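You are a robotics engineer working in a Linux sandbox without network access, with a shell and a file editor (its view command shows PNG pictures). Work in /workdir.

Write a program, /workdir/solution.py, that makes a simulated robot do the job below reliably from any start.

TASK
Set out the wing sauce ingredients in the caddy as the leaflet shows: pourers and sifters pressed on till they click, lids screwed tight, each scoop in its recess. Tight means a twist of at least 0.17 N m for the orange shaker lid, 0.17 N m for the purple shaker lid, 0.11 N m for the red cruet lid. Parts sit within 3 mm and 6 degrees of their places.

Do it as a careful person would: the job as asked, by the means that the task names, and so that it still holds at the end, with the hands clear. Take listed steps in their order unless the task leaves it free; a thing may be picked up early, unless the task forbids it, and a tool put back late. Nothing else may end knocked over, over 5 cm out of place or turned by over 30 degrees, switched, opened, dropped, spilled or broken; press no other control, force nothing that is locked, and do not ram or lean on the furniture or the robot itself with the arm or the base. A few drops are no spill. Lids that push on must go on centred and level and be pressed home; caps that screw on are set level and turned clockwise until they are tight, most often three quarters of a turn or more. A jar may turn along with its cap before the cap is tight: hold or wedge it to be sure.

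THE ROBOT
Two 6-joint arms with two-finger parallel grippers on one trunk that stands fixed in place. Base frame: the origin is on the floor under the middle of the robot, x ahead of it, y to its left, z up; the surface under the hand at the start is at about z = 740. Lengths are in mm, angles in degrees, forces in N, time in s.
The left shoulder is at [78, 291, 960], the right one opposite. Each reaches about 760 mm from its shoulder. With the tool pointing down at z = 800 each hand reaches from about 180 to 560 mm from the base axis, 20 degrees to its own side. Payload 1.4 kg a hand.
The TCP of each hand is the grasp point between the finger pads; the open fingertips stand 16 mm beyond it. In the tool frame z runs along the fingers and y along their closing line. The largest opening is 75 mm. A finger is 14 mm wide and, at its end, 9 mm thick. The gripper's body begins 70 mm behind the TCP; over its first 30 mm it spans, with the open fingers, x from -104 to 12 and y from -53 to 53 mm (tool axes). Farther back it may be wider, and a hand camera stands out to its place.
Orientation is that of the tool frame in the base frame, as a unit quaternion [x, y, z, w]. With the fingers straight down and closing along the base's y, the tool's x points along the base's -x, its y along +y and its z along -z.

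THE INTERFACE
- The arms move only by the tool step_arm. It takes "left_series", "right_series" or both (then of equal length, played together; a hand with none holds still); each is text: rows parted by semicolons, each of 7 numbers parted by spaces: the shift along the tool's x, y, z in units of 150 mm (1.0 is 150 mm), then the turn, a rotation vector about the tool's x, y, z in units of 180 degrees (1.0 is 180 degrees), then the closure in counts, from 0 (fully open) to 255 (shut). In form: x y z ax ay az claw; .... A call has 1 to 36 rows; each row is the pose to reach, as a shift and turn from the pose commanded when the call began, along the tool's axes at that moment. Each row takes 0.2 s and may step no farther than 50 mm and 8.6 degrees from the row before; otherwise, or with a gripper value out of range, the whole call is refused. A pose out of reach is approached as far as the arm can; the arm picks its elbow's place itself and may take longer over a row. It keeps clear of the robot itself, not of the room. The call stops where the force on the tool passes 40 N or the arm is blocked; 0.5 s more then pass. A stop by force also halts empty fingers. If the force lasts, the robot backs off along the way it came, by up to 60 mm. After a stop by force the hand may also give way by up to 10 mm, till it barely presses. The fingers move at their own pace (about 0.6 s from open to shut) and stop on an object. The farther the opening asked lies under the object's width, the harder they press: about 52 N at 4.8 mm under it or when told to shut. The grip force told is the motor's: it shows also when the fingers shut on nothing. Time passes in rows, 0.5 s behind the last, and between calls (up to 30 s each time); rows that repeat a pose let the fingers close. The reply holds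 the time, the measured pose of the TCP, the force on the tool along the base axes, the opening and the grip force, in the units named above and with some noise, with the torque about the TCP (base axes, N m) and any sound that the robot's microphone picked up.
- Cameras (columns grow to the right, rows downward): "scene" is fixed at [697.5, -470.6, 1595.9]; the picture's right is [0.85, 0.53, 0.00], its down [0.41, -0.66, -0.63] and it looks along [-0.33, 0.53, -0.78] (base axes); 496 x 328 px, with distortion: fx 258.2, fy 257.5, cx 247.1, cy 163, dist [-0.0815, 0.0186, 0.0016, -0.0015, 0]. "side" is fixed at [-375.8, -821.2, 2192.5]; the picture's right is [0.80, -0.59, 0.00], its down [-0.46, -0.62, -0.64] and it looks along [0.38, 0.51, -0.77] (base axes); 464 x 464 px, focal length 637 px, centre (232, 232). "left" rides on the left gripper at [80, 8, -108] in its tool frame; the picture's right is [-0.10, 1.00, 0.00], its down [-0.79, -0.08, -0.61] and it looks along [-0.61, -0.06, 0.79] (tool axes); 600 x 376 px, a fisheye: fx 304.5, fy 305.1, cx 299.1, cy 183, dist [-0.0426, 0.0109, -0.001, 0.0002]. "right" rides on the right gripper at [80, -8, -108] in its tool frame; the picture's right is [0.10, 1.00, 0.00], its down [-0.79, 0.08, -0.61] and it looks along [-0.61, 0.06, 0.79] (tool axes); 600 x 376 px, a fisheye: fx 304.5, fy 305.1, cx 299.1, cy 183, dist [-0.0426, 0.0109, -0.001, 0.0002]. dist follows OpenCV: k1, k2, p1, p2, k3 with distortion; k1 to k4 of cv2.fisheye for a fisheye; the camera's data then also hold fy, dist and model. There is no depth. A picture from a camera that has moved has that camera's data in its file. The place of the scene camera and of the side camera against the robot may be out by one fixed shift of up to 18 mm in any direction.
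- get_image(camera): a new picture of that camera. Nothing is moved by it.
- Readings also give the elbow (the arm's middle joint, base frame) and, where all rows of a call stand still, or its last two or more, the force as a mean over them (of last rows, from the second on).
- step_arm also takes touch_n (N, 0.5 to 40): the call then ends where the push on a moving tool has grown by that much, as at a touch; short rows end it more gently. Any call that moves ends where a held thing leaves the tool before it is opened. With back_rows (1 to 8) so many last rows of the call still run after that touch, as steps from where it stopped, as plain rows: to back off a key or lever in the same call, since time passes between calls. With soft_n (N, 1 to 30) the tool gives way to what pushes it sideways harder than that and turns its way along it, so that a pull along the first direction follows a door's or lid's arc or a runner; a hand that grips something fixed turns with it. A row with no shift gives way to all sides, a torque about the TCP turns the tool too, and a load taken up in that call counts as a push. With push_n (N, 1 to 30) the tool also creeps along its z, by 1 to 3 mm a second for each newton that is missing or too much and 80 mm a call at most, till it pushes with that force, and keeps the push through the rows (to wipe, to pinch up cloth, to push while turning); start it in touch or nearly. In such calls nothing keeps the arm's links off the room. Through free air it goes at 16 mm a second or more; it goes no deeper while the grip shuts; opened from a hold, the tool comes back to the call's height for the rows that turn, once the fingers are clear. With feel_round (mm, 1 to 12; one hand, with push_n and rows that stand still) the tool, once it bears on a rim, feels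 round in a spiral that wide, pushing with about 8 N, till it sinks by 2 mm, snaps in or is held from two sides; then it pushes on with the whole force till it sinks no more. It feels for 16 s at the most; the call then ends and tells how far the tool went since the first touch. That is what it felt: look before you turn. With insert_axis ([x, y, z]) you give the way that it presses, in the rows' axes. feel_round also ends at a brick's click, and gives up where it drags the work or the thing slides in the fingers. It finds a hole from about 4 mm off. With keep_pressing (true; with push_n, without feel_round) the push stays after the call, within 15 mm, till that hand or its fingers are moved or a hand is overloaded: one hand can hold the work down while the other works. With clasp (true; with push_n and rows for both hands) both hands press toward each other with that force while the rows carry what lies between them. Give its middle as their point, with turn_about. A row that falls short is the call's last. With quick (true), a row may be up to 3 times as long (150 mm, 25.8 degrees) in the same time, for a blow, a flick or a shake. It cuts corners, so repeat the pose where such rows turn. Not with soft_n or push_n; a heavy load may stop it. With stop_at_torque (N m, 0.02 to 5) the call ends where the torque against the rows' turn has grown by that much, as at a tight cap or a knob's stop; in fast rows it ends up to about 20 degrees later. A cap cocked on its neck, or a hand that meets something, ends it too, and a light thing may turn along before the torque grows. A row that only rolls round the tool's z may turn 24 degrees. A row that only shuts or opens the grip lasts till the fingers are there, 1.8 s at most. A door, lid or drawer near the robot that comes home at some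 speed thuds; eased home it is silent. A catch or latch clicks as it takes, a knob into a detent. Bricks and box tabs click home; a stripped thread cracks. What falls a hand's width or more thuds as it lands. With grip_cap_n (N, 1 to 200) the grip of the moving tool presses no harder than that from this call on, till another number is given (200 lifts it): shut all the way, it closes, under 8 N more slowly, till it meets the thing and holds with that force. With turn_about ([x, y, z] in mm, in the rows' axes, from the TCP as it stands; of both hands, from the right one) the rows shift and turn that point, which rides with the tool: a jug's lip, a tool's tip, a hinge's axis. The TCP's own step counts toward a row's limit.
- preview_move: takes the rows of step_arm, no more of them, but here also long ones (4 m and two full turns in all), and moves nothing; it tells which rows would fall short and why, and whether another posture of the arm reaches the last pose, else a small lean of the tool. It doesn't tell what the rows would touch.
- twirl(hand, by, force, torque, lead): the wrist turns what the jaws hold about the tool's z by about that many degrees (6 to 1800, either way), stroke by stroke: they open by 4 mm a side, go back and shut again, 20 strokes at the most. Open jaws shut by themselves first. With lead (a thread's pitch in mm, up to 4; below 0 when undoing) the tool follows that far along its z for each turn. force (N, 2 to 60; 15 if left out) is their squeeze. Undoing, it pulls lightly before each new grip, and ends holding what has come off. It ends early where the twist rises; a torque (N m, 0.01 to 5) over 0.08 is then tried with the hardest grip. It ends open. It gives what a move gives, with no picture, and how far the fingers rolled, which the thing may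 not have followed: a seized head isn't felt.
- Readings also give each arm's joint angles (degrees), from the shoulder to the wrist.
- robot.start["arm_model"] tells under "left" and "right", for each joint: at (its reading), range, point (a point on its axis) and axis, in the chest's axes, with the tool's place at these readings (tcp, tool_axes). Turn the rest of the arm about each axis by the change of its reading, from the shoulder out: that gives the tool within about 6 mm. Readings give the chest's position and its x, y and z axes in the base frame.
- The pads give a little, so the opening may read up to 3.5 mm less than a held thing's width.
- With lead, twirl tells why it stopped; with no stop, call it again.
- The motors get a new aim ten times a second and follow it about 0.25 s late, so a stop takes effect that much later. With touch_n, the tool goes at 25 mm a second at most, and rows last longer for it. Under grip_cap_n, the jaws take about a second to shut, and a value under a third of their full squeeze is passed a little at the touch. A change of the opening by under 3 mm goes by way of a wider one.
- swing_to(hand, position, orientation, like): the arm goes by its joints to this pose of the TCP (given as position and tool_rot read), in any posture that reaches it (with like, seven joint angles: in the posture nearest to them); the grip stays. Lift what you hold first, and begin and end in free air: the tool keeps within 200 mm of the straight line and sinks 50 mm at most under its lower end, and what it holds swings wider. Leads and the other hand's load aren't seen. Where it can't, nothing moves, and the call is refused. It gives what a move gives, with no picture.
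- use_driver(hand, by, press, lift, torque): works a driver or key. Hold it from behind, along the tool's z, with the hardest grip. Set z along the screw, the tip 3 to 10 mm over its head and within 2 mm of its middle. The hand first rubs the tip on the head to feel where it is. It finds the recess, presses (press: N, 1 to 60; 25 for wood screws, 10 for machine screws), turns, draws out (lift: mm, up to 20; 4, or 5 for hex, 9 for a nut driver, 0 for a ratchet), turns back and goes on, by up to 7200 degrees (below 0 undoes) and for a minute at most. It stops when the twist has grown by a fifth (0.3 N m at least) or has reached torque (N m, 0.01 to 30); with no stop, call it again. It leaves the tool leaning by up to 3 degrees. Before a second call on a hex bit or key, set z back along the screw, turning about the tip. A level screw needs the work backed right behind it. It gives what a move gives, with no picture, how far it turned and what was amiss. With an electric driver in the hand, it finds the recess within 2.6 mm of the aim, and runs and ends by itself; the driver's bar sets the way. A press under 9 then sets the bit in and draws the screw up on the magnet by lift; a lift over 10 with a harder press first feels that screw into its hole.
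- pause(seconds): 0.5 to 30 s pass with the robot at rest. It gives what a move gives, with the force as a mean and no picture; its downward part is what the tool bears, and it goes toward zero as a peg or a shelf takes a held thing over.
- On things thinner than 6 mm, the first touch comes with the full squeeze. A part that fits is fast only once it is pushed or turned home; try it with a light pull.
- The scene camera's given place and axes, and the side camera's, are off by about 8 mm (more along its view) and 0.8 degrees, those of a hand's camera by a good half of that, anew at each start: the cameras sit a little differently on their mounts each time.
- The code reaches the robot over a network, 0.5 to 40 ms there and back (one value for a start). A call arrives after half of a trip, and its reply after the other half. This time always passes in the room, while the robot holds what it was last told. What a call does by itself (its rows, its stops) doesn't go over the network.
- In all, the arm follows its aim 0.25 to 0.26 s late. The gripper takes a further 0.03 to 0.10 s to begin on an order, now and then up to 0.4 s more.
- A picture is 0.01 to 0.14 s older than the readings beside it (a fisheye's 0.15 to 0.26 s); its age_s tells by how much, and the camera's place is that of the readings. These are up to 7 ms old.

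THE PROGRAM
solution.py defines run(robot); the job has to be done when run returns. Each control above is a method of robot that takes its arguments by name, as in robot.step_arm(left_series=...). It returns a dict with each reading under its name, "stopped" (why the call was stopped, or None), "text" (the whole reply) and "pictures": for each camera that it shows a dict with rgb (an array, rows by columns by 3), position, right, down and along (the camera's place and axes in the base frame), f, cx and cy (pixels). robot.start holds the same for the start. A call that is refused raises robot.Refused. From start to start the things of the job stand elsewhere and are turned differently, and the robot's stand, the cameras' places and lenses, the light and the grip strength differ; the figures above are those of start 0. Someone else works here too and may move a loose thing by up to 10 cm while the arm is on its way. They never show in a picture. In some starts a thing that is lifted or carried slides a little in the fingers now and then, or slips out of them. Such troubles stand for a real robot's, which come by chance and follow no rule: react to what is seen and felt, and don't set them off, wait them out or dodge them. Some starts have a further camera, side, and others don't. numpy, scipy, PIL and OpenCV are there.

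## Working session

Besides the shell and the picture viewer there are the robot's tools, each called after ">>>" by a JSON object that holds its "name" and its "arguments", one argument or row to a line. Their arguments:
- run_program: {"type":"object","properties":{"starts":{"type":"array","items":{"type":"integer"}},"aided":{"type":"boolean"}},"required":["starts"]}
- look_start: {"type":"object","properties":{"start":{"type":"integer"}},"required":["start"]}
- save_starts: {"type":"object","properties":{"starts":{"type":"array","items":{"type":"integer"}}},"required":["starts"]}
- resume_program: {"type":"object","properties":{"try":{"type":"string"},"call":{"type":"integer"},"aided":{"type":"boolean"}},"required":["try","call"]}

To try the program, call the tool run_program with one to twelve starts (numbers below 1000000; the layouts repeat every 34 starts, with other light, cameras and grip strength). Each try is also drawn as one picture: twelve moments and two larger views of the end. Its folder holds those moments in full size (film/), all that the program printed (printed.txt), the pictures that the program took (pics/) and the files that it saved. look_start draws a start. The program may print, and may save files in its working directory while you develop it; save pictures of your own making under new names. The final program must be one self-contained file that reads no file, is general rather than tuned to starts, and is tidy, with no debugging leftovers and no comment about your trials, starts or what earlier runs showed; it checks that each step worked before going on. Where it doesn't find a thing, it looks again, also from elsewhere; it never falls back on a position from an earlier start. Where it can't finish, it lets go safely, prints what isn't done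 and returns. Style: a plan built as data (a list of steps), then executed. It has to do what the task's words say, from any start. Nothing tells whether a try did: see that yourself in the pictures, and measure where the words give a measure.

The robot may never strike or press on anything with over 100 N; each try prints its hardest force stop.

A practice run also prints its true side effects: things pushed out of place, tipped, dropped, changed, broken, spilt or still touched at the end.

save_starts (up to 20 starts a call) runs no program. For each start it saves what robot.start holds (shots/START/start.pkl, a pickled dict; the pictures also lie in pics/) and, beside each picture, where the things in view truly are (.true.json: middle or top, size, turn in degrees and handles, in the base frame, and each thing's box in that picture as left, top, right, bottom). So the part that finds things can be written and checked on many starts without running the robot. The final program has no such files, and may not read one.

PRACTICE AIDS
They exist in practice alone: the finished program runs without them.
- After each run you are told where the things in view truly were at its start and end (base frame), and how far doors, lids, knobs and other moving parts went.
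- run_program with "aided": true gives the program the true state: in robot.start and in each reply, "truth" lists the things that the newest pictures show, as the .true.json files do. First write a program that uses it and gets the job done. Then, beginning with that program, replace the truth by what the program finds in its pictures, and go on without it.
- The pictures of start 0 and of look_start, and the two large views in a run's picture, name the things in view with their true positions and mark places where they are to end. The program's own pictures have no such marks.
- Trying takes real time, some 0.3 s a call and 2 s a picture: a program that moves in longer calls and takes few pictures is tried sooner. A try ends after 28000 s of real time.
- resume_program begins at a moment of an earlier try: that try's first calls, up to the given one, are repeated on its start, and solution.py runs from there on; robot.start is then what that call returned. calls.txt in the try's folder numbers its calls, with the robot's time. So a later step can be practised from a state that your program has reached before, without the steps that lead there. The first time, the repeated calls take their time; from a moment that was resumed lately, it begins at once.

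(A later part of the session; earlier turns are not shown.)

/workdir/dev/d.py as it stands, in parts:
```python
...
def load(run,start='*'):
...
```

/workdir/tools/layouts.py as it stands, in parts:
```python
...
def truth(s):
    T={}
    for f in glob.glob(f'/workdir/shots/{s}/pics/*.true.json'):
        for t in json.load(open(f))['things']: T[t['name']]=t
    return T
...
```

```bash
cd /workdir; cat dev/rec.py dev/x_common.py dev/x4.py dev/x8.py dev/d.py dev/det.py dev/colours.py dev/bundle.py tools/layouts.py mk.sh build.py
```

```text
import pickle,time,numpy as np
np.set_printoptions(precision=2,suppress=True,linewidth=190)
class Recorder:
    def __init__(s,robot): s._r=robot; s.start=robot.start; s.Refused=robot.Refused; s.log=[]; s.tag=''; s.truth={}; s._truth(robot.start); s.extra=[]; s.base=0
    def _truth(s,r):
        for t in r.get('truth') or []: s.truth[t['name']]=t
    def __getattr__(s,n):
        f=getattr(s._r,n)
        def g(**k):
            r=f(**k); s._truth(r); s.log.append((n,k,{a:b for a,b in r.items() if a not in('left','right','scene','side')},s.tag)); return r
        return g
    def save(s): pickle.dump(dict(start=s.start,log=s.log,extra=s.extra),open('log.pkl','wb'))
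import sys; sys.path.insert(0,'/workdir/dev')
from rec import Recorder
def aim(h,at,dist,heading=None,tilt=0,off=20):
    heading=bearing(h,at) if heading is None else heading
    T=tool_pose([0,0,0],heading,tilt); v=np.array([80,8*SIDE[h],-108])+dist*np.array([-np.sin(np.radians(off)),0,np.cos(np.radians(off))])
    T[:3,3]=np.array(at)-T[:3,:3]@v; return T
def park(h): return tool_pose([60+250*np.cos(1.1),SIDE[h]*(300+250*np.sin(1.1)),1000],SIDE[h]*63,0)
BASIC=[(pose(),b) for b in ROBOT_BLOCKS]
def go(a,T,obs,rest=2,balls=None,speed=200):
    W=route(a.hand,a.tool,T,hand_balls(a.opening) if balls is None else balls,obs,balls is not None)
    if W is None: print('no route',T[:3,3]); return False
    a.move(W,speed); return True
def keep(robot,tag,S,cal,**more):
    S.forget(); robot.extra.append((tag,S.hand,S.rgb.astype(np.uint8),S.focal,S.centre,S.dist,S.joints,S.play,S.opening,cal.camera(S.hand,S.joints,S.play),more))
def calibrate(robot,arms,cal,N=7,hands=SIDE):
    rng=np.random.default_rng(1); sight=[]; c=np.array([420,110,750.]); obs=BASIC+[(pose(),Block(2000,3000,0,0,890,x=1100)),(pose(),Block(400,500,0,0,1060,x=820,y=100))]
    for h in hands:
        a=arms[h]; o=[x for x in SIDE if x!=h][0]; go(arms[o],park(o),obs,0); n=0; shots=[]
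        while n<N:
            at=c+[rng.uniform(-50,50),rng.uniform(-60,60),0]
            P=aim(h,at,rng.uniform(260,380),bearing(h,at)+rng.uniform(-1,1)*(80 if n%2 else 30),rng.uniform(-20,35),rng.uniform(12,25))
            if reach_margin(h,P)<0 or clearance(h,P,hand_balls(75),obs)<20: continue
            if not go(a,P,obs,1): continue
            S=a.look(); n+=1; shots.append(S); keep(robot,'cal',S,cal)
            if n>3:
                V,cov=cal.expect(S); f=locate(S,caddy_edges,V,cov+np.diag([.5,.5,.5,.1,.1,.1])**2)
                if f.support>0.6: sight.append((S,f)); cal.update(S,f)
                if f.support<0.7 or f.surprise>3: print('cal',h,n,f.support,f.surprise)
            else:
                f=find_caddy(S)
                if f: sight.append((S,f)); cal.start_over(sight); c=cal.caddy[:3,3]+[0,0,10]
                else: print('no caddy',h,n)
        cal.mount[h]=find_mount(shots); print('mount',twist(cal.mount[h]@inverse(nominal_mount(h))))
    cal.start_over(sight); print('caddy',cal.state[-3:]); robot.extra.append(('state',cal.state.copy(),dict(cal.mount))); return sight
def true_frames(robot,cal):
    c=robot.truth['bamboo caddy']; G=cal.caddy@inverse(pose(rz(c['yaw']),[*c['centre'][:2],740]))
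    return {n:G@pose(rz(t['yaw']),[*t['centre'][:2],t['foot_top_z'][0]]) for n,t in robot.truth.items()}
def true_obstacles(robot,cal,skip=()):
    F=true_frames(robot,cal)
    return BASIC+[(pose(),Block(2000,3000,0,0,744,x=1100)),(pose(),Block(400,400,0,0,1060,x=840,y=cal.caddy[1,3]))]+[(F[n],Block(*t['size'][:2],min(t['size'][:2])/2*('scoop' not in n and 'caddy' not in n),0,t['size'][2])) for n,t in robot.truth.items() if n not in skip]
import pickle,types,os
_m=types.ModuleType('solmod'); sys.modules['solmod']=_m
def _register():
    for k,v in list(globals().items()):
        if isinstance(v,type) and v.__module__==Shot.__module__ and v is not Shot: v.__module__='solmod'; setattr(_m,k,v)
    Shot.__module__='solmod'; _m.Shot=Shot
class _P(pickle.Pickler):
    def persistent_id(s,o): return 'robot' if isinstance(o,Recorder) else ('kind',o.name) if isinstance(o,Kind) else None
def checkpoint(robot,name,state):
    _register(); os.makedirs('ck',exist_ok=True); n=robot.base+len(robot.log)
    with open(f'ck/{n}.pkl','wb') as f: _P(f).dump((state,robot.truth))
    print('CHECKPOINT',name,n)
def restore(robot,path):
    _register()
    class U(pickle.Unpickler):
        def persistent_load(s,p): return robot if p=='robot' else KINDS[p[1]]
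    state,truth=U(open(path,'rb')).load(); robot.truth={**truth,**robot.truth}; robot.base=int(os.path.basename(path)[:-4]); return state
def grip_pose(point,heading,tilt):
    T=tool_pose([0,0,0],heading,tilt); t=np.radians(tilt)
    T[...,:3,3]=point+(7*np.cos(t)+7*np.abs(np.sin(t)))[...,None]*UP-9*T[...,:3,2]; return T
def up(T,z): return shift(0,0,z)@T
def tell(a,tag=''): print(f'{tag:10s} tool',a.tool[:3,3],'F',a.force,'M',a.moment,'w',a.opening,(a.reply['stopped'] or '')[:70],[ (k,v) for k,v in a.reply.items() if not k.startswith(('left_','right_','chest')) and 'allow a turn' not in k and 'stopped' not in k and k not in('text','clock','stopped','pictures','truth')])
def snap(robot,a,cal,tag,**more):
    S=a.look(); S.camera=cal.camera(a.hand,S.joints,S.play); keep(robot,tag,S,cal,**more); return S
def see(S,kind,frame,s=4,z=2,tilt=.4,yaw=3):
    f=locate(S,kind.edges,inverse(S.camera)@frame,np.array([s,s,z,tilt,tilt,yaw if kind.period else .01])); W=S.camera@f.frame
    print('   see',kind.name,'d',twist(inverse(frame)@W),'sup %.2f seen %.2f'%(f.support,f.seen)); return W
def see_caddy(S,cal,hidden=None):
    V,cov=cal.expect(S); f=locate(S,caddy_edges,V,cov+np.diag([.5,.5,.5,.1,.1,.1])**2,hidden); t0=cal.tool(S.hand,S.joints,S.play); c0=cal.caddy
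    if f.support>0.5: cal.update(S,f)
    S.camera=cal.camera(S.hand,S.joints,S.play)
    print('   caddy d',twist(inverse(V)@f.frame),'sup %.2f seen %.2f sur %.1f'%(f.support,f.seen,f.surprise))
def covers(S,items):
    def hidden(P):
        W=apply(S.camera,P); out=np.zeros(len(P),bool)
        for frame,kind in items:
            B=inverse(frame)
            for b in kind.solids: out|=b.crosses(apply(B,S.camera[:3,3]),apply(B,W),1.5)
        return out
    return hidden

TOPS={'soy cruet':0,'vinegar cruet':1,'ginger shaker':2,'garlic shaker':3,'maple cruet':4}
def renew(robot,cal,old):
    arms={h:Arm(robot,h,cal) for h in SIDE}
    for h,a in arms.items(): a.play,a.closure=old[h].play,old[h].closure; a.weight=getattr(old[h],'weight',0); a.command=old[h].command
    return arms
def x_pick(robot,a,cal,name,dh=0,tilt=0,frame=None,extra=14):
    k=KINDS[name]; F=true_frames(robot,cal)[name] if frame is None else frame; obs=true_obstacles(robot,cal,[name])
    hd=bearing(a.hand,F[:3,3])+dh; G=lambda:grip_pose(F[:3,3]+k.grip_low*UP,hd,np.array(tilt))
    a.closure=int(255*(1-min(75,k.grip_width+extra)/75))
    assert go(a,up(G(),40),obs,1); S=snap(robot,a,cal,name,frame=F); F=see(S,k,F,6,3)
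    a.settle(up(G(),30),1.5); a.slide(up(G(),5),60); S=snap(robot,a,cal,name,frame=F); F=see(S,k,F,2,2)
    a.settle(G()); tell(a,'at'); a.grip(0); tell(a,'shut'); S=snap(robot,a,cal,name,frame=F); F=see(S,k,F,2,1)
    H=inverse(a.tool)@F; print('held',twist(inverse(H)@inverse(G())@F)); a.slide(up(a.tool,50),80); tell(a,'lifted'); S=snap(robot,a,cal,name,frame=a.tool@H); F=see(S,k,a.tool@H,1.5,1.5,.5)
    return inverse(a.tool)@F
def x_onto(robot,a,cal,name,bottle,H,dp=0):
    k,b=KINDS[name],KINDS[bottle]; B=inverse(cal.caddy)@true_frames(robot,cal)[bottle]; B[:3,3]=COLUMNS[TOPS[bottle]],WELL_Y,10; w=apply(cal.caddy,B[:3,3])
    yaw=yaw_of(a.tool@H)-np.degrees(np.arctan2(-a.tool[0,1],a.tool[1,1]))+bearing(a.hand,w)+dp
    goal=lambda:pose(rz(yaw),apply(cal.caddy@B,[0,0,b.top])); T=lambda z:up(goal(),z)@inverse(H)
    assert go(a,T(40),true_obstacles(robot,cal,[name]),1,np.vstack([hand_balls(a.opening),block_balls(k.solids,H)]))
    others=[(true_frames(robot,cal)[n],KINDS[n]) for n in TOPS]
    for z in (40,20,5):
        a.slide(T(z),60); S=snap(robot,a,cal,name,frame=a.tool@H); see_caddy(S,cal,covers(S,[(a.tool@H,k),*others])); H=inverse(a.tool)@see(S,k,a.tool@H,.7,.7,.2,1)
        f=locate(S,b.edges,inverse(S.camera)@cal.caddy@B,np.array([1,1,.2,.1,.1,1.5]),covers(S,[(a.tool@H,k)])); B2=inverse(cal.caddy)@S.camera@f.frame; print('   bottle',twist(B2),f.support,f.seen); B=B2 if f.support>0.5 else B
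    a.settle(T(4),.6); print('over',twist(inverse(goal())@a.tool@H))
    return H,goal()
CLOSE=True
def run(robot):
    robot=Recorder(robot); cal=Calibration(); arms={h:Arm(robot,h,cal) for h in SIDE}
    try:
        calibrate(robot,arms,cal,6,['right','left']); robot.truth['red lid']=dict(centre=[452,-262,752],size=[30,30,18],yaw=0,foot_top_z=[744,762]); F=true_frames(robot,cal); obs=true_obstacles(robot,cal); rng=np.random.default_rng(0)
        high=obs+[(pose(),Block(2000,3000,0,0,880,x=1100))]
        for h,spots in (('left',[(270,300,5),(270,580,5),(560,650,25),(600,400,25),(560,130,20)]),('right',[(260,50,0),(280,-180,0),(280,-400,0),(580,-350,25),(600,-100,25)])):
            a=arms[h]
            for x,y,tl in spots:
                at=np.array([x,y,750.]); C=np.array([aim(h,at,d,None,t,off) for d in range(300,460,20) for t in range(-20,51,5) for off in (12,18,24)])
                C=C[reach_margin(h,C)>0]; C=C[clearance(h,C,hand_balls(75),high)>15]; eye=apply(C,[80,0,-108])-at
                P=C[np.argmin(np.degrees(np.arccos(unit(eye)[:,2]))+0.2*abs(norm(eye)-370))]
                if go(a,P,high,1): keep(robot,'survey',a.look(),cal)
            for n,t in (robot.truth.items() if CLOSE else ()):
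                if ('cruet' in n or n.endswith('shaker'))!=(h=='left') or 'caddy' in n: continue
                at=F[n][:3,3]+[0,0,t['size'][2]*0.55]
                for want in (15,35,60,45):
                    D=(215 if t['size'][2]>50 else 185 if 'scoop' in n else 160)
                    C=np.array([aim(h,at,d,bearing(h,at)+dh,tl,off) for d in (D,D+30,D+70) for dh in range(-80,81,20) for tl in range(-20,71,5) for off in (21,27)])
                    good=(reach_margin(h,C)>0); C=C[good]; C=C[clearance(h,C,hand_balls(75),obs)>22]
                    if not len(C): continue
                    eye=apply(C,[80,0,-108])-at; ang=np.degrees(np.arccos(unit(eye)[:,2])); P=C[np.argmin(abs(ang-want)+0.12*norm(eye)+rng.uniform(0,8,len(C)))]
                    if go(a,P,obs,1): keep(robot,n,a.look(),cal,frame=F[n])
            go(a,park(h),obs,0)
        robot.extra.append(('frames',true_frames(robot,cal)))
    finally: robot.save()
def wiggle(a,T,R,p,rows=32,per=8):
    k=np.arange(1,rows+1); r=R*(0.25+0.75*k/rows); ang=2*np.pi*k/per
    way=a.joints_at(np.array([shift(x,y,0)@T for x,y in zip(r*np.cos(ang),r*np.sin(ang))]+[T]*4))
    a.send(way+a.lead(way,p))
def run(robot):
    robot=Recorder(robot); cal,arms,H,G=restore(robot,'/workdir/runs/025_start0/ck/299.pkl'); a=arms['right']; n='white sifter'
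    rel=lambda:twist(inverse(G)@a.tool@H); tr=lambda m:(robot.truth[m]['centre'],robot.truth[m]['yaw'],robot.truth[m].get('tilt'))
    try:
        for z,p in ((-1,0),(-3,1),(-5,3),(-5,6),(-5,9),(-5,11),(-5,13),(-5,15),(-5,17),(-5,19)):
            ok=a.bear(up(G,z)@inverse(H),p); print(z,p,rel()[:3],a.force,a.heard,a.stop or '',tr(n))
            if not ok: break
        a.heard=''; a.bear(up(G,-5)@inverse(H),0); print(rel(),a.force); a.grip(56); F=a.tool@H; a.slide(up(a.tool,40)); S=snap(robot,a,cal,n,frame=F); F=see(S,KINDS[n],F,1,2); print('sifter at',twist(inverse(G)@F))
        n='purple shaker lid'; H=x_pick(robot,a,cal,n,0,40); H,G=x_onto(robot,a,cal,n,'garlic shaker',H,25); G=shift(0,-.8,0)@G; a.settle(up(G,7)@inverse(H),.6); checkpoint(robot,n+' over',(cal,arms,H,G))
        a.bear(up(G,1)@inverse(H),0); print(rel(),a.force)
        for k in range(3):
            wiggle(a,up(G,1)@inverse(H),5,2); print('wiggle',rel(),a.force,tr(n))
            if rel()[2]<-2: break
        else: return
        z=-9.5; a.bear(up(G,z)@inverse(H),2); print('down',rel(),a.force,tr(n)); snap(robot,a,cal,n,frame=a.tool@H); checkpoint(robot,n+' on',(cal,arms,H,G))
        total=0; step=10
        for stroke in range(14):
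            ang=0
            while ang<55:
                ang+=step; total+=step; z=max(-9.5-total/360*3,-14)
                ok=a.bear(up(G,z)@pose(rz(-ang))@inverse(H),2,60); m=[a.moment[2]]
                if a.moment[2]>0.09 or step<10:
                    for _ in range(2): a.read(robot.pause(seconds=0.5)); m.append(a.moment[2])
                if np.mean(m)>0.1: step=3
                print(stroke,total,ang,rel()[[0,1,2,5]],a.force,np.array(m),a.heard,a.stop or '',tr(n),robot.truth['garlic shaker']['yaw'],robot.truth['bamboo caddy']['yaw'])
                if a.heard or not ok or np.mean(m)>1.5: return
            ang=-rel()[5]; zz=rel()[2]; a.bear(up(G,zz)@pose(rz(-ang))@inverse(H),0); a.grip(62); a.move(up(G,zz)@pose(rz(np.linspace(-ang,0,11)))@inverse(H),100); a.settle(up(G,z)@inverse(H),1.2); a.grip(0); checkpoint(robot,n+' regrip',(cal,arms,H,G))
    finally: robot.save()
import sys,pickle,time,glob; sys.path[:0]=['/workdir','/workdir/tools','/workdir/dev']
from lib import *; from mont import mont
np.set_printoptions(precision=2,suppress=True,linewidth=170)
def mkshot(e,mount=None):
    tag,h,rgb,f,c,d,q,play,w,C,more=e
    S=Shot(dict(rgb=rgb,f=f[0],fy=f[1],cx=c[0],cy=c[1],dist=d,right=C[:3,0],down=C[:3,1],along=C[:3,2],position=C[:3,3]),h,w)
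    S.joints,S.play,S.tag,S.more=q,play,tag,more
    cover_gripper(S,mount[h] if mount else nominal_mount(h)); return S
def load(run,start='*'):
    L=pickle.load(open(glob.glob(f'/workdir/runs/{run:03d}_start{start}/log.pkl')[0],'rb')); cal=Calibration(); F=None
    for e in L['extra']:
        if e[0]=='state': cal.state,cal.mount=e[1],e[2]
        if e[0]=='frames': F=e[1]
    shots=[mkshot(e,cal.mount) for e in L['extra'] if len(e)==11]
    for S in shots:
        if S.tag=='cal': S.camera=cal.camera(S.hand,S.joints,S.play)
    return shots,cal,F
def gam(rgb,g=0.75): return (255*(np.clip(rgb,0,255)/255)**g).astype(np.uint8)
def crop(S,at,half=45,k=4,edges=None,frame=None,g=0.75):
    """pinhole view toward `at`, upright, +-half mm, k px/mm"""
    eye=S.camera[:3,3]; z=unit(at-eye); x=unit(np.cross(z,UP)+1e-6); y=np.cross(z,x); t=(np.arange(int(2*half*k))+.5)/k-half
    im=gam(sample(S.rgb,S.pixels(at+t[None,:,None]*x+t[:,None,None]*y),cv2.INTER_CUBIC),g)
    if edges is not None:
        P=apply(frame,edges.places)-eye; P=P/(P@z)[:,None]*norm(at-eye)
        for u,v in zip(P@x,P@y): cv2.circle(im,(int((u+half)*k),int((v+half)*k)),1,(0,255,0),-1)
    return im
def draw(shot,items,k=1,g=0.8):
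    im=cv2.resize(gam(shot.rgb,g),None,fx=k,fy=k,interpolation=cv2.INTER_CUBIC)
    for model,frame,*col in items:
        if frame is None: continue
        for u in shot.project(apply(frame,model(inverse(frame)[:3,3]).places)): cv2.circle(im,(int((u[0]+.5)*k),int((u[1]+.5)*k)),0 if k<2 else 1,col[0] if col else (0,255,0),-1)
    return im
from d import *
from colours import frames
def detect(run,s,show=False):
    shots,cal,_=load(run,s); shots=[S for S in shots if S.tag in('cal','survey')]; F=frames(s,cal); room=Room(cal)
    for h in SIDE:
        b=bamboo_colour([S for S in shots if S.hand==h],cal.caddy)
        for S in shots:
            if S.hand==h: S.bamboo=b
    t=time.time(); find_furniture(room,shots); t1=time.time(); leads=find_things(room,list(KINDS),shots); t2=time.time()
    out=[f'start {s} {t1-t:.0f}s {t2-t1:.0f}s trays {[twist(T)[[0,1,5]].round() for T in room.trays]} leaf {None if room.leaflet is None else twist(room.leaflet)[[0,1,5]].round()}']; line=''
    for n,k in KINDS.items():
        ref=F.get(n,room.loose.get(n)); L=[(m,norm(f[:2,3]-ref[:2,3]) if ref is not None else 99,f) for m,f,nn in leads if nn==n]
        good=max([m for m,dd,f in L if dd<18],default=0); bad=max([m for m,dd,f in L if dd>=18],default=0)
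        err=norm(room.loose[n][:2,3]-ref[:2,3]) if n in room.loose else 999; dy=wrap(yaw_of(room.loose[n])-yaw_of(ref),k.period) if k.period and n in room.loose else 0
        line+=f'{good*100:2.0f}/{bad*100:2.0f}({err:2.0f}) '
        if err>15 or abs(dy)>8: out.append(f'   !! {n} err {err:.0f} yaw {dy:.0f} true {None if ref is None else ref[:3,3]} '+str([(round(m,2),f[:2,3].round()) for m,dd,f in L]))
    out.insert(1,line); pickle.dump((cal.state,cal.mount,room.loose,room.trays,room.leaflet),open(f'/workdir/dev/rooms/{s%34}.pkl','wb')); return '\n'.join(out)
def job(a): return detect(*a)
if __name__=='__main__':
    import multiprocessing as mp; cv2.setNumThreads(1)
    jobs=[tuple(map(int,a.split(':'))) for a in sys.argv[1:]]
    print('soy       vinegar   maple     ginger    garlic    blue      beige     yellow    white     red       orange    purple    1/2tsp    tsp       1/2tbsp   tbsp')
    with mp.Pool(2) as p:
        for r in p.imap(job,jobs): print(r,flush=True)
from d import *
from layouts import truth
def frames(s,cal):
    T=truth(s%34); c=T['bamboo caddy']; G=cal.caddy@inverse(pose(rz(c['yaw']),[*c['centre'][:2],740])); F={}
    for n,t in T.items():
        if n not in KINDS: continue
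        F[n]=G@pose(rz(t['yaw']),[*t['centre'][:2],t['centre'][2]-t['size'][2]/2])
        if 'scoop' in n: F[n]=F[n]@shift(0,t['size'][1]/2-t['size'][0]/2,0)
    return F
def deck(shots,cal):
    P=apply(cal.caddy,np.array([[x,y,18] for x in range(-70,150,15) for y in (-70,-55,-40)])); out={}
    for h in SIDE:
        v=[sample(S.rgb,S.pixels(P))[sample(S.clear,S.pixels(P),0)>0] for S in shots if S.hand==h and S.tag=='cal']; out[h]=np.median(np.vstack(v),0)
    return out
if __name__=='__main__':
    C={n:[] for n in KINDS}; ims=[]
    for run,s in ((15,0),(14,1),(14,2),(14,3),(14,7),(14,9),(14,12)):
        shots,cal,_=load(run,s); shots=[S for S in shots if S.tag in('cal','survey')]; F=frames(s,cal); D=deck(shots,cal); print(s,D); row=[]
        for n,k in KINDS.items():
            if n not in F: row.append(np.zeros((90,90,3),np.uint8)); continue
            b=k.drawn[-1][0] if k.family=='bottle' else k.drawn[0][0]; c=apply(F[n],[0,0,b.high]); got=[]
            for S in shots:
                e=S.camera[:3,3]-c; q=e[2]/norm(e)**2*300
                if not sample(S.clear,S.pixels(c+25*np.array([[1,0,0],[-1,0,0],[0,1,0],[0,-1,0]])),0).all() or q<0.4: continue
                f=locate(S,k.edges,inverse(S.camera)@F[n],np.array([6,6,4,.3,.3,5 if k.period else .01])); W=S.camera@f.frame
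                if f.support<0.55: continue
                P=apply(W,disc(b.width*.65,0,b.high).outline(16)[0]); col=np.log((np.median(sample(S.rgb,S.pixels(P)),0)+8)/(D[S.hand]+8)); C[n].append(col); got.append((q,S,W,f.support))
            if got: q,S,W,su=max(got,key=lambda g:g[0]); im=crop(S,apply(W,[0,0,k.top/2]),45 if k.family!='bottle' else 75,1 if k.family!='bottle' else .6); cv2.putText(im,'%d %.2f'%(len(got),su),(0,10),0,.35,(255,255,0))
            row.append(im if got else np.zeros((90,90,3),np.uint8))
        ims+=row
    for n,c in C.items():
        if c: c=np.array(c); m=c.mean(1); print(f'{n:24s}',len(c),np.median(c,0),'bright sd %.2f'%m.std(),'chroma sd',(c-m[:,None]).std(0))
    from PIL import Image
    Image.fromarray(np.vstack([np.hstack(ims[i:i+16]) for i in range(0,len(ims),16)])).save('/workdir/view/a.png')
from d import *
def bundle(groups,model,p,free,sig_pose,sig_view,iters=8,hidden=None,psig=3,verbose=True):
    """groups: list of [frame(world), [shots]]; shared params p; per-group pose (prior sig_pose), per-view error (sig_view)"""
    G0=[g[0].copy() for g in groups]; sig_pose=np.array(sig_pose,float); sig_view=np.array(sig_view,float); p0=dict(p); n=len(free); out=[]
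    for it in range(iters):
        N=n+6*len(groups); H=np.zeros((N,N)); g=np.zeros(N); H[:n,:n]=np.eye(n)/psig**2; g[:n]=[(p0[k]-p[k])/psig**2 for k in free]; out=[]
        for gi,(W,V) in enumerate(groups):
            ix=np.r_[np.arange(n),n+6*gi+np.arange(6)]; H[ix[n:],ix[n:]]+=1/sig_pose**2; g[ix[n:]]-=twist(inverse(G0[gi])@W)/sig_pose**2
            for S in V:
                e0=inverse(S.camera)@W; hid=hidden(S) if hidden else None
                f=locate(S,lambda eye:model(p,eye),e0,np.hypot(sig_view,sig_pose*(.6 if it==0 else .2 if it==1 else 0)),hid); out.append((S,f))
                if f.support<0.35 or f.seen<0.25: continue
                eye=inverse(f.frame)[:3,3]; e=model(p,eye); uv,nrm,mot=edge_pixels(S,e,f.frame); o,st=nearest_edges(S,uv,nrm,e.step,3 if it<iters//2 else 2); J=[]
                for k in free:
                    e2=model({**p,k:p[k]+1e-3},eye); J.append(((S.project(apply(f.frame,e2.places))-uv)*nrm).sum(1)/1e-3 if len(e2)==len(e) else 0*o)
                J=np.array(J).reshape(n,len(o)).T; J[np.abs(J)>20]=0; B=np.einsum('nd,ndk->nk',nrm,mot)
                w=2*e.weight*(st/(st+.06))**2/(1+(o/(1.5 if it<iters//2 else .7))**2)*(sample(S.clear,uv,0)>0)
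                if hid: w=w*~hid(apply(f.frame,e.places))
                r=o+B@twist(inverse(e0)@f.frame); X=np.hstack([J,B]); A=np.linalg.inv(B.T@(B*w[:,None])+np.diag(1/sig_view**2)); XB=X.T@(B*w[:,None])
                H[np.ix_(ix,ix)]+=X.T@(X*w[:,None])-XB@A@XB.T; g[ix]+=X.T@(w*r)-XB@A@(B.T@(w*r))
        d=np.linalg.solve(H,g)
        for k,dv in zip(free,d): p[k]+=float(np.clip(dv,-3,3))
        for gi,grp in enumerate(groups): grp[0]=grp[0]@from_twist(d[n+6*gi:n+6*gi+6])
    sd=np.sqrt(np.diag(np.linalg.inv(H)))
    if verbose: print({k:f'{p[k]:.2f}±{s:.2f}' for k,s in zip(free,sd)},'sup',np.array([f.support for S,f in out]))
    return out
import json,glob,pickle,cv2,numpy as np
def truth(s):
    T={}
    for f in glob.glob(f'/workdir/shots/{s}/pics/*.true.json'):
        for t in json.load(open(f))['things']: T[t['name']]=t
    return T
if __name__=='__main__':
    names=set()
    for s in range(34):
        T=truth(s); names|=set(T)
        st=pickle.load(open(f'shots/{s}/start.pkl','rb'))
        c=T['bamboo caddy']
        print(s,c['centre'],c['yaw'],c['foot_top_z'],list(st['pictures']),st['left_position'],st['right_position'],st['chest position'],st['pictures']['scene']['position'],st['pictures']['scene']['rgb'].shape,st['pictures']['left']['rgb'].shape,st['pictures']['left']['f'])
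    print(names)
    for n in sorted(names):
        A=np.array([truth(s)[n]['centre']+truth(s)[n]['size']+[truth(s)[n]['tilt']] for s in range(34) if n in truth(s)])
        print(n,len(A),A.min(0),A.max(0))
#!/bin/bash
cd /workdir; cat dev/x_common.py dev/$1.py > /tmp/extra.py; python3 build.py /tmp/extra.py; python3 -c "import ast;ast.parse(open('/workdir/solution.py').read())"
import glob,sys
def build(extra=None,out='solution.py'):
    s=''.join(open(f).read().rstrip('\n')+'\n\n\n' for f in sorted(glob.glob('/workdir/src/*.py'))).rstrip('\n')+'\n'
    open('/workdir/lib.py','w').write(s)
    if extra: s+='\n\n'+open(extra).read()
    if out: open('/workdir/'+out,'w').write(s)
if __name__=='__main__':
    if len(sys.argv)>1 and sys.argv[1]=='lib': build(out=None)
    else: build(sys.argv[1] if len(sys.argv)>1 else None)
```

View /workdir/start0/pics/000_scene.png

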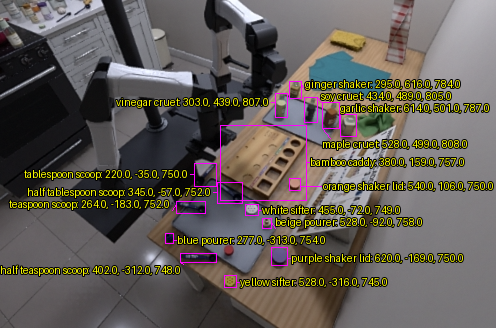

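```bash
cd /workdir; cat tools/plot.py tools/mont.py; ls runs; ls runs/027_start0; ls view; python3 - <<'E'
import sys; sys.path.insert(0,'tools')
from layouts import truth
import numpy as np, pickle
for s in range(34):
    T=truth(s); st=pickle.load(open(f'shots/{s}/start.pkl','rb'))
    c=T['bamboo caddy']
    P=np.array([t['centre'] for t in T.values()])
    print(s,np.round(c['centre'][:2]),round(c['yaw']),len(T),P.min(0)[:2].round(),P.max(0)[:2].round(),np.round(st['left_position']),np.round(st['right_position']), list(st['pictures']))
E
```

```text
import sys; sys.path.insert(0,'tools')
from layouts import *
col={'maple':(0,80,200),'orange':(0,140,255),'ginger':(60,180,200),'garlic':(200,100,200),'blue':(255,0,0),'white':(120,120,120),'beige':(130,170,190),'soy':(0,0,0),'purple':(150,0,120),'vinegar':(0,180,0),'yellow':(0,220,220),'bamboo':(50,130,180)}
def draw(s,k=0.3):
    im=np.full((int(850*k),int(1400*k),3),255,np.uint8)
    P=lambda x,y:(int((800-y)*k),int((850-x)*k))
    for n,t in truth(s).items():
        c=col.get(n.split()[0],(90,30,0)); x,y,_=t['centre']; a=np.radians(t['yaw']); w,h,_=t['size']
        R=np.array([[np.cos(a),-np.sin(a)],[np.sin(a),np.cos(a)]])
        if 'scoop' in n or n.split()[0] in('bamboo','maple','garlic','ginger'):
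            pts=[P(*(np.array([x,y])+R@np.array([i*w/2,j*h/2]))) for i,j in((1,1),(1,-1),(-1,-1),(-1,1))]
            cv2.polylines(im,[np.array(pts)],True,c,1)
            if 'scoop' in n or 'caddy' in n:
                cv2.circle(im,P(*(np.array([x,y])+R@np.array([0,h/2-15]))),3,c,-1)
        else: cv2.circle(im,P(x,y),int(w/2*k),c,-1)
    for sy in(300,-300):
        cv2.circle(im,P(60,sy),4,(0,0,255),-1); cv2.circle(im,P(60,sy),int(560*k),(200,200,255),1)
    cv2.putText(im,str(s),(5,20),0,0.7,(0,0,0),2); cv2.rectangle(im,(0,0),(im.shape[1]-1,im.shape[0]-1),(0,0,0),1)
    return im
ims=[draw(s) for s in range(34)]; ims.append(ims[0]*0)
cv2.imwrite('view/plot.png',np.vstack([np.hstack(ims[i*5:i*5+5]) for i in range(7)]))
import cv2,numpy as np
def mont(ims,out,cols=3,scale=1,labels=None,bgr=False):
    L=[]
    for i,im in enumerate(ims):
        im=np.ascontiguousarray(im if bgr else im[...,::-1])
        if scale!=1: im=cv2.resize(im,None,fx=scale,fy=scale,interpolation=cv2.INTER_CUBIC if scale>1 else cv2.INTER_AREA)
        cv2.putText(im,str(labels[i] if labels is not None else i),(3,16),0,0.55,(0,255,255),1,cv2.LINE_AA); L.append(im)
    H=max(x.shape[0] for x in L); W=max(x.shape[1] for x in L)
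    L=[np.pad(x,((0,H-x.shape[0]),(0,W-x.shape[1]),(0,0))) for x in L]
    while len(L)%cols: L.append(L[0]*0)
    cv2.imwrite(out,np.vstack([np.hstack(L[i:i+cols]) for i in range(0,len(L),cols)]))
003_start4
004_start0
005_start14
006_start0
007_start0
008_start0
009_start0
010_start0
011_start30
012_start30
013_start30
014_start1
014_start12
014_start2
014_start3
014_start7
014_start9
015_start0
016_start0
017_start0
018_start0
019_start0
020_start0
021_start0
022_start0
023_start0
024_start0
025_start0
026_start0
027_start0
calls.txt
ck
film
film.png
log.pkl
pics
printed.txt
solution.py
a.png
b.png
c.png
m0.png
m1.png
m2.png
plot.png
0 [380. 159.] -91 16 [ 220. -316.] [620. 616.] [ 287.  170. 1011.] [265. -64. 963.] ['scene', 'right', 'left', 'side']
1 [500.  10.] -90 16 [ 339. -467.] [735. 486.] [262.  76. 999.] [ 339. -200.  963.] ['scene', 'right', 'left', 'side']
2 [375.  22.] -89 16 [ 293. -457.] [591. 494.] [292. 410. 960.] [ 319. -231.  963.] ['scene', 'right', 'left', 'side']
3 [526.  48.] 86 16 [ 315. -433.] [720. 568.] [264.  72. 988.] [ 236. -490.  995.] ['scene', 'right', 'left', 'side']
4 [450. 210.] -90 16 [ 271. -262.] [763. 691.] [333. 213. 963.] [ 277. -444. 1010.] ['scene', 'right', 'left', 'side']
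5 [328. 116.] -91 16 [ 257. -362.] [621. 572.] [ 294.  159. 1012.] [ 264. -457. 1019.] ['scene', 'right', 'left', 'side']
6 [395.  75.] -89 16 [ 244. -421.] [615. 521.] [278. 436. 961.] [ 371. -193.  963.] ['scene', 'right', 'left', 'side']
7 [400. 110.] -90 16 [ 214. -349.] [617. 567.] [263. 461. 962.] [ 308. -127.  963.] ['scene', 'right', 'left', 'side']
8 [487.  65.] -180 16 [ 326. -427.] [717. 548.] [287. 419. 990.] [ 292. -163.  989.] ['scene', 'right', 'left', 'side']
9 [429. 219.] 6 16 [ 221. -264.] [695. 698.] [292. 264. 995.] [ 298. -404.  961.] ['scene', 'right', 'left', 'side']
10 [350. 210.] -90 16 [ 190. -239.] [575. 682.] [301. 146. 963.] [ 306. -299.  961.] ['scene', 'right', 'left', 'side']
11 [332. 170.] -91 16 [ 173. -317.] [636. 650.] [237. 491. 962.] [ 282. -432. 1005.] ['scene', 'right', 'left', 'side']
12 [413.  46.] -9 16 [ 259. -472.] [616. 482.] [299. 398. 962.] [ 280. -279.  964.] ['scene', 'right', 'left', 'side']
13 [400. 110.] -90 16 [ 292. -377.] [614. 603.] [268. 454. 961.] [ 347. -185.  963.] ['scene', 'right', 'left', 'side']
14 [400.  60.] -90 16 [ 248. -399.] [698. 555.] [284. 427. 960.] [ 286. -170. 1020.] ['scene', 'right', 'left', 'side']
15 [400.  60.] -90 16 [ 225. -422.] [604. 587.] [273.  19. 964.] [ 301. -255. 1029.] ['scene', 'right', 'left', 'side']
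16 [388. 144.] -179 16 [ 228. -327.] [614. 674.] [324.  82. 965.] [ 287. -169.  996.] ['scene', 'right', 'left', 'side']
17 [337.  64.] -100 16 [ 275. -420.] [621. 553.] [281. 436. 988.] [ 295. -156. 1008.] ['scene', 'right', 'left', 'side']
18 [400. 160.] -90 16 [ 217. -313.] [623. 662.] [316. 109. 963.] [ 294. -157. 1020.] ['scene', 'right', 'left', 'side']
19 [483. 112.] -91 16 [ 326. -359.] [718. 589.] [270. 455. 961.] [ 255. -472.  962.] ['scene', 'right', 'left', 'side']
20 [431. 163.] -79 16 [ 321. -307.] [674. 660.] [ 259.  463. 1022.] [ 349. -183.  964.] ['scene', 'right', 'left', 'side']
21 [400. 110.] -90 16 [ 242. -377.] [615. 519.] [282. 437. 962.] [ 240. -487. 1002.] ['scene', 'right', 'left', 'side']
22 [450.  60.] -90 16 [ 284. -417.] [672. 587.] [289. 417. 961.] [ 313. -239.  963.] ['scene', 'right', 'left', 'side']
23 [344.  29.] -91 16 [ 183. -443.] [570. 442.] [290. 416. 961.] [ 321. -229.  991.] ['scene', 'right', 'left', 'side']
24 [387. 214.] 92 16 [ 217. -276.] [683. 712.] [241. 490. 964.] [320. -94. 964.] ['scene', 'right', 'left', 'side']
25 [400.  60.] -90 16 [ 237. -411.] [621. 445.] [300. 397. 962.] [ 287. -270. 1020.] ['scene', 'right', 'left', 'side']
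26 [485.  74.] -89 16 [ 325. -436.] [727. 561.] [283. 436. 962.] [ 319. -233.  963.] ['scene', 'right', 'left', 'side']
27 [455. 159.] -89 16 [ 271. -317.] [671. 658.] [294. 157. 999.] [ 276. -444. 1024.] ['scene', 'right', 'left', 'side']
28 [350.  60.] -90 16 [ 197. -414.] [565. 494.] [303. 389. 961.] [ 342. -252.  984.] ['scene', 'right', 'left', 'side']
29 [450. 160.] -90 16 [ 298. -294.] [664. 618.] [271. 455. 962.] [ 303. -138.  963.] ['scene', 'right', 'left', 'side']
30 [350. 110.] -90 16 [ 197. -355.] [553. 583.] [318.  99. 963.] [ 343. -197.  963.] ['scene', 'right', 'left', 'side']
31 [400. 160.] -90 16 [ 220. -310.] [615. 526.] [299. 147. 963.] [ 278. -436.  960.] ['scene', 'right', 'left', 'side']
32 [540. 157.] -82 16 [ 317. -322.] [723. 568.] [ 258.  464. 1011.] [ 265. -460.  961.] ['scene', 'right', 'left', 'side']
33 [496. 181.] 166 16 [ 322. -289.] [716. 573.] [ 251.  477. 1023.] [ 271. -446.  962.] ['scene', 'right', 'left', 'side']
```

View /workdir/view/plot.png

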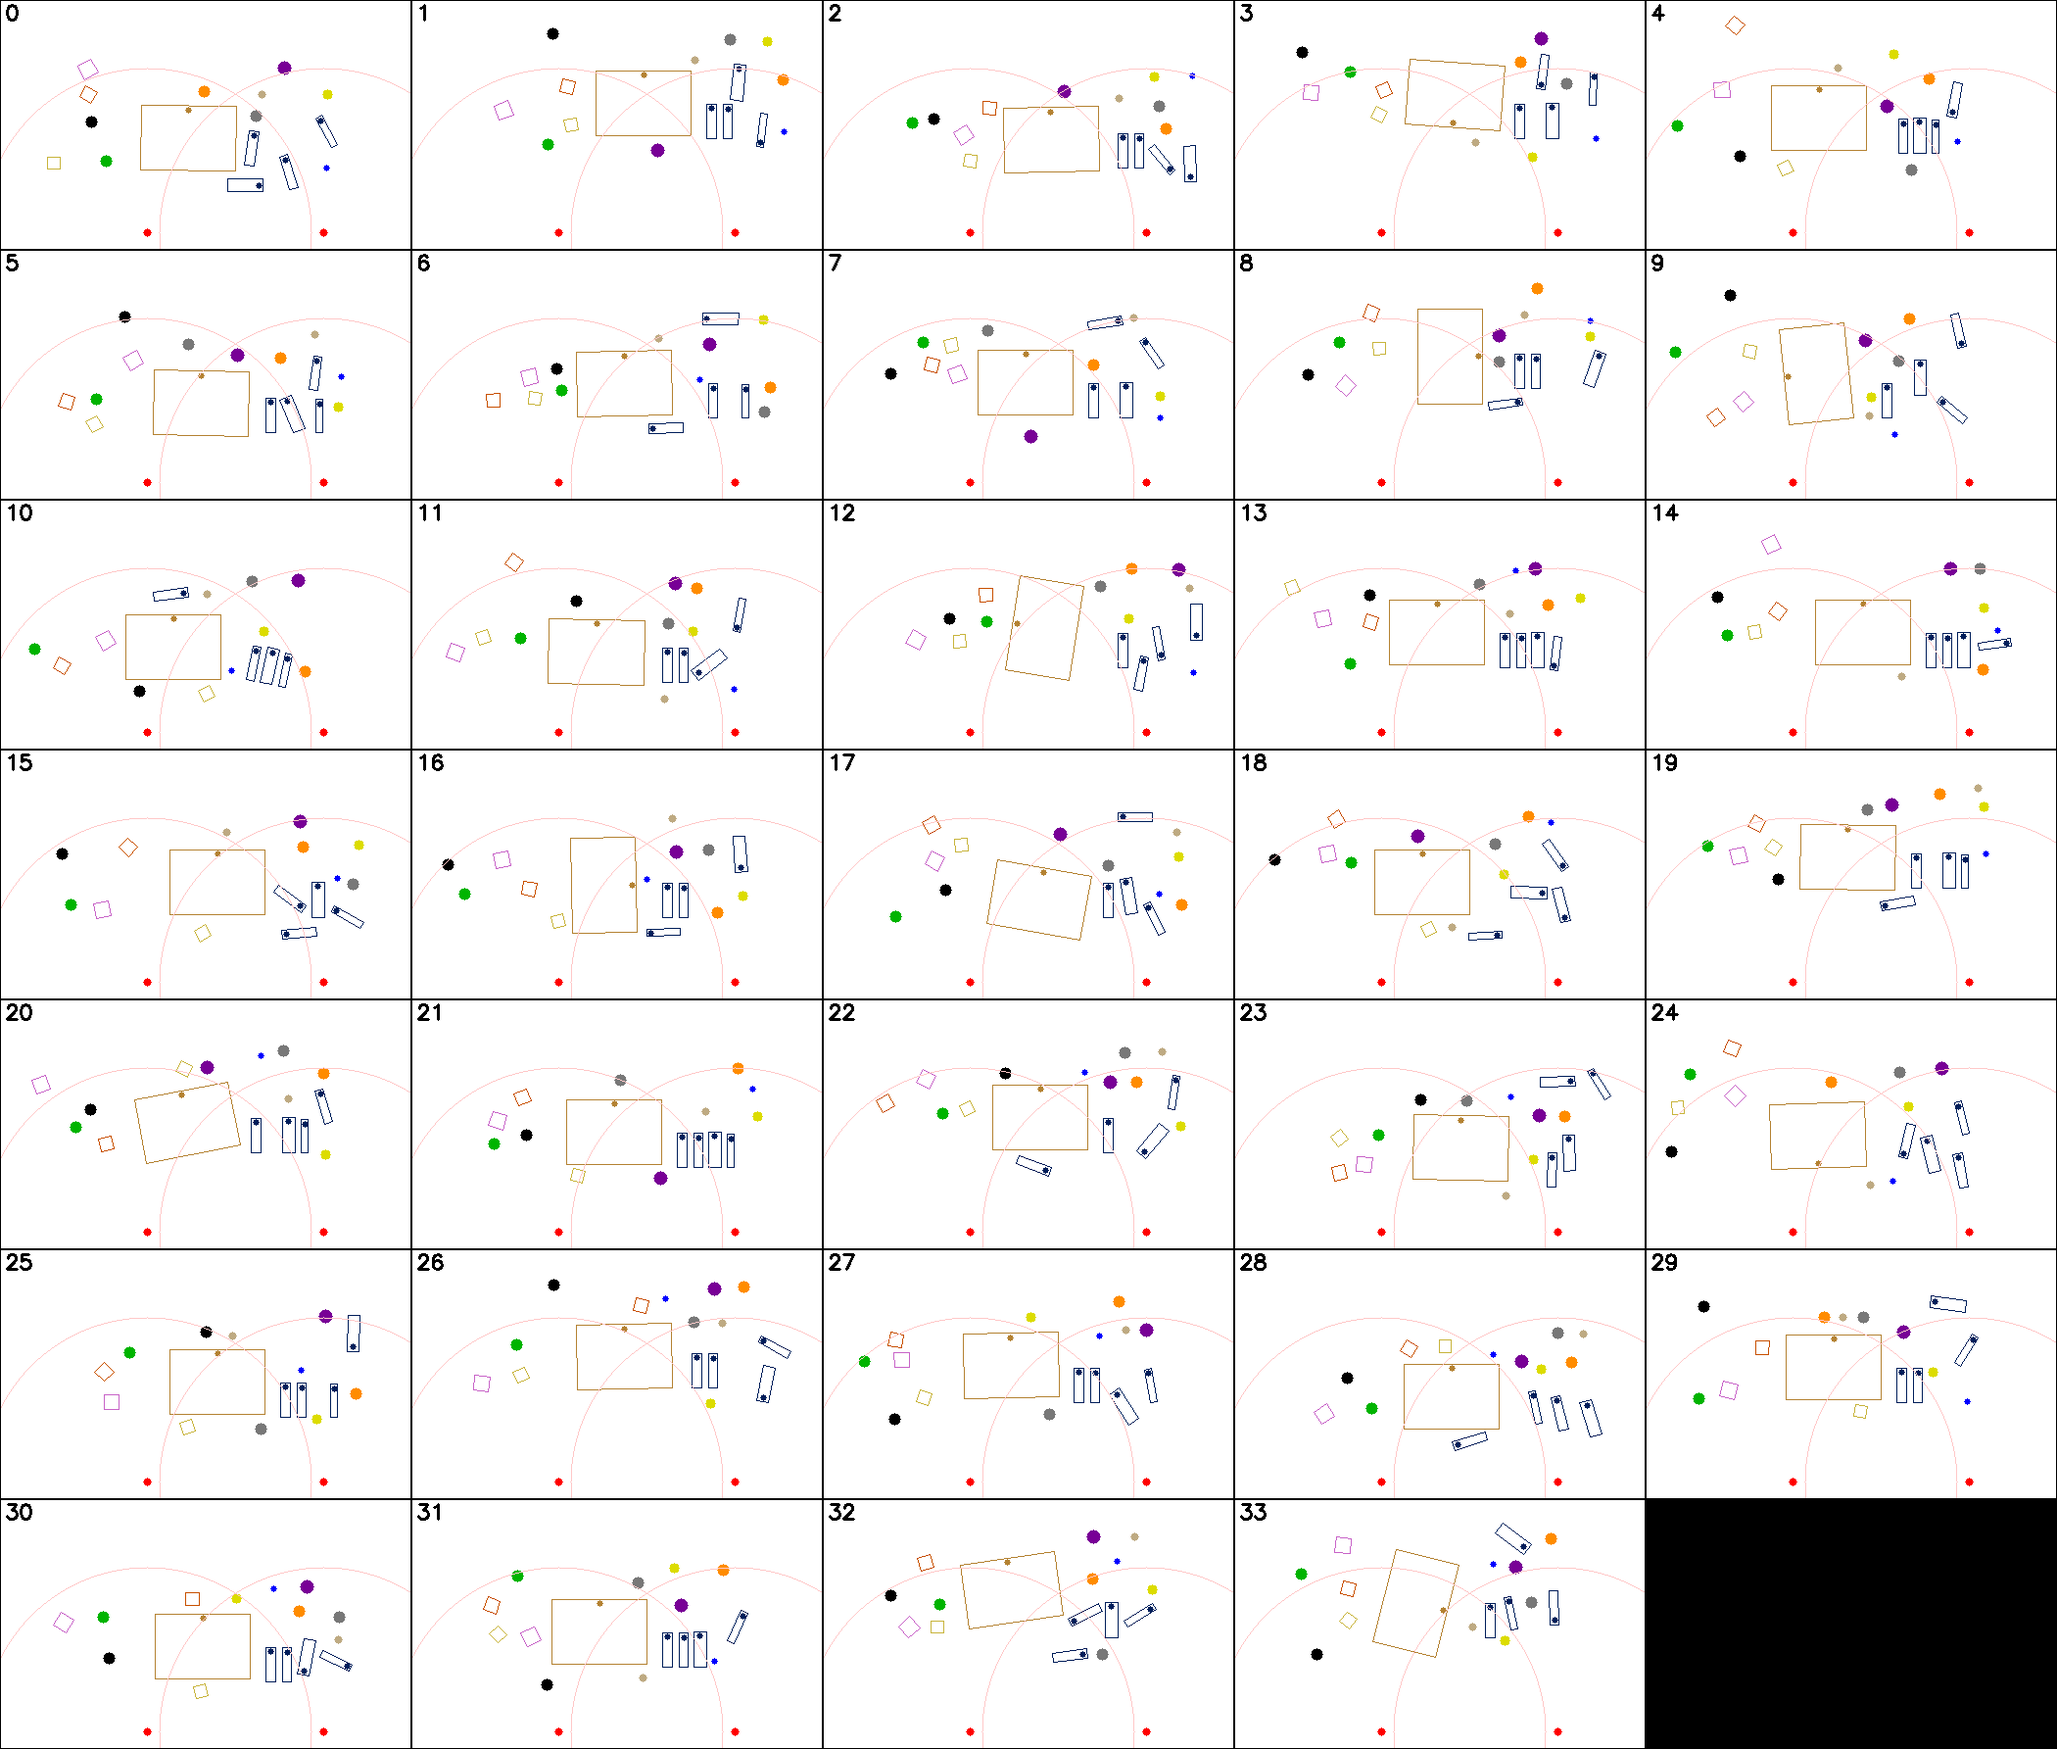

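```bash
cd /workdir; for d in runs/014_* runs/017_start0; do echo $d $(stat -c '%y' $d/solution.py | cut -c12-19) $(stat -c '%y' $d/log.pkl | cut -c12-19) $(stat -c '%y' $d/film.png | cut -c12-19) $(wc -l < $d/calls.txt) $(ls $d/pics | wc -l); done; ls -la --time-style=full-iso runs/014_start1/pics | head -8;  ls -la --time-style=full-iso runs/014_start9/pics | head -8; ls -la --time-style=full-iso runs/014_start12/pics | head -8; nproc; free -g; df -h /workdir
```

```text
runs/014_start1 10:40:14 10:41:50 00:00:00 71 52
runs/014_start12 10:40:42 10:42:15 00:00:00 71 52
runs/014_start2 10:40:16 10:41:49 00:00:00 70 52
runs/014_start3 10:40:14 10:41:53 00:00:00 70 52
runs/014_start7 10:40:41 10:42:13 00:00:00 71 52
runs/014_start9 10:40:13 10:41:58 00:00:00 71 52
runs/017_start0 10:56:35 11:01:34 00:00:00 318 82
total 7780
drwxr-xr-x 2 agent agent   4096 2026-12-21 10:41:48.763500470 +0000 .
drwxr-xr-x 4 agent agent   4096 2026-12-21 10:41:59.857443417 +0000 ..
-rw-r--r-- 1 agent agent    271 1970-01-01 00:00:00.000000000 +0000 000_left.json
-rw-r--r-- 1 agent agent 284508 1970-01-01 00:00:00.000000000 +0000 000_left.png
-rw-r--r-- 1 agent agent    272 1970-01-01 00:00:00.000000000 +0000 000_right.json
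-rw-r--r-- 1 agent agent 295334 1970-01-01 00:00:00.000000000 +0000 000_right.png
-rw-r--r-- 1 agent agent    275 1970-01-01 00:00:00.000000000 +0000 000_scene.json
total 7484
drwxr-xr-x 2 agent agent   4096 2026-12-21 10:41:56.806905057 +0000 .
drwxr-xr-x 4 agent agent   4096 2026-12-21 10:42:07.253443672 +0000 ..
-rw-r--r-- 1 agent agent    274 1970-01-01 00:00:00.000000000 +0000 000_left.json
-rw-r--r-- 1 agent agent 299607 1970-01-01 00:00:00.000000000 +0000 000_left.png
-rw-r--r-- 1 agent agent    273 1970-01-01 00:00:00.000000000 +0000 000_right.json
-rw-r--r-- 1 agent agent 267413 1970-01-01 00:00:00.000000000 +0000 000_right.png
-rw-r--r-- 1 agent agent    276 1970-01-01 00:00:00.000000000 +0000 000_scene.json
total 7420
drwxr-xr-x 2 agent agent   4096 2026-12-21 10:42:13.515730415 +0000 .
drwxr-xr-x 4 agent agent   4096 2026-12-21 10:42:23.769444241 +0000 ..
-rw-r--r-- 1 agent agent    272 1970-01-01 00:00:00.000000000 +0000 000_left.json
-rw-r--r-- 1 agent agent 274006 1970-01-01 00:00:00.000000000 +0000 000_left.png
-rw-r--r-- 1 agent agent    271 1970-01-01 00:00:00.000000000 +0000 000_right.json
-rw-r--r-- 1 agent agent 288244 1970-01-01 00:00:00.000000000 +0000 000_right.png
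-rw-r--r-- 1 agent agent    273 1970-01-01 00:00:00.000000000 +0000 000_scene.json
2
               total        used        free      shared  buff/cache   available
Mem:               3           0           3           0           0           3
Swap:              0           0           0
Filesystem      Size  Used Avail Use% Mounted on
/dev/vda        252G  2.6G   79G   4% /
```

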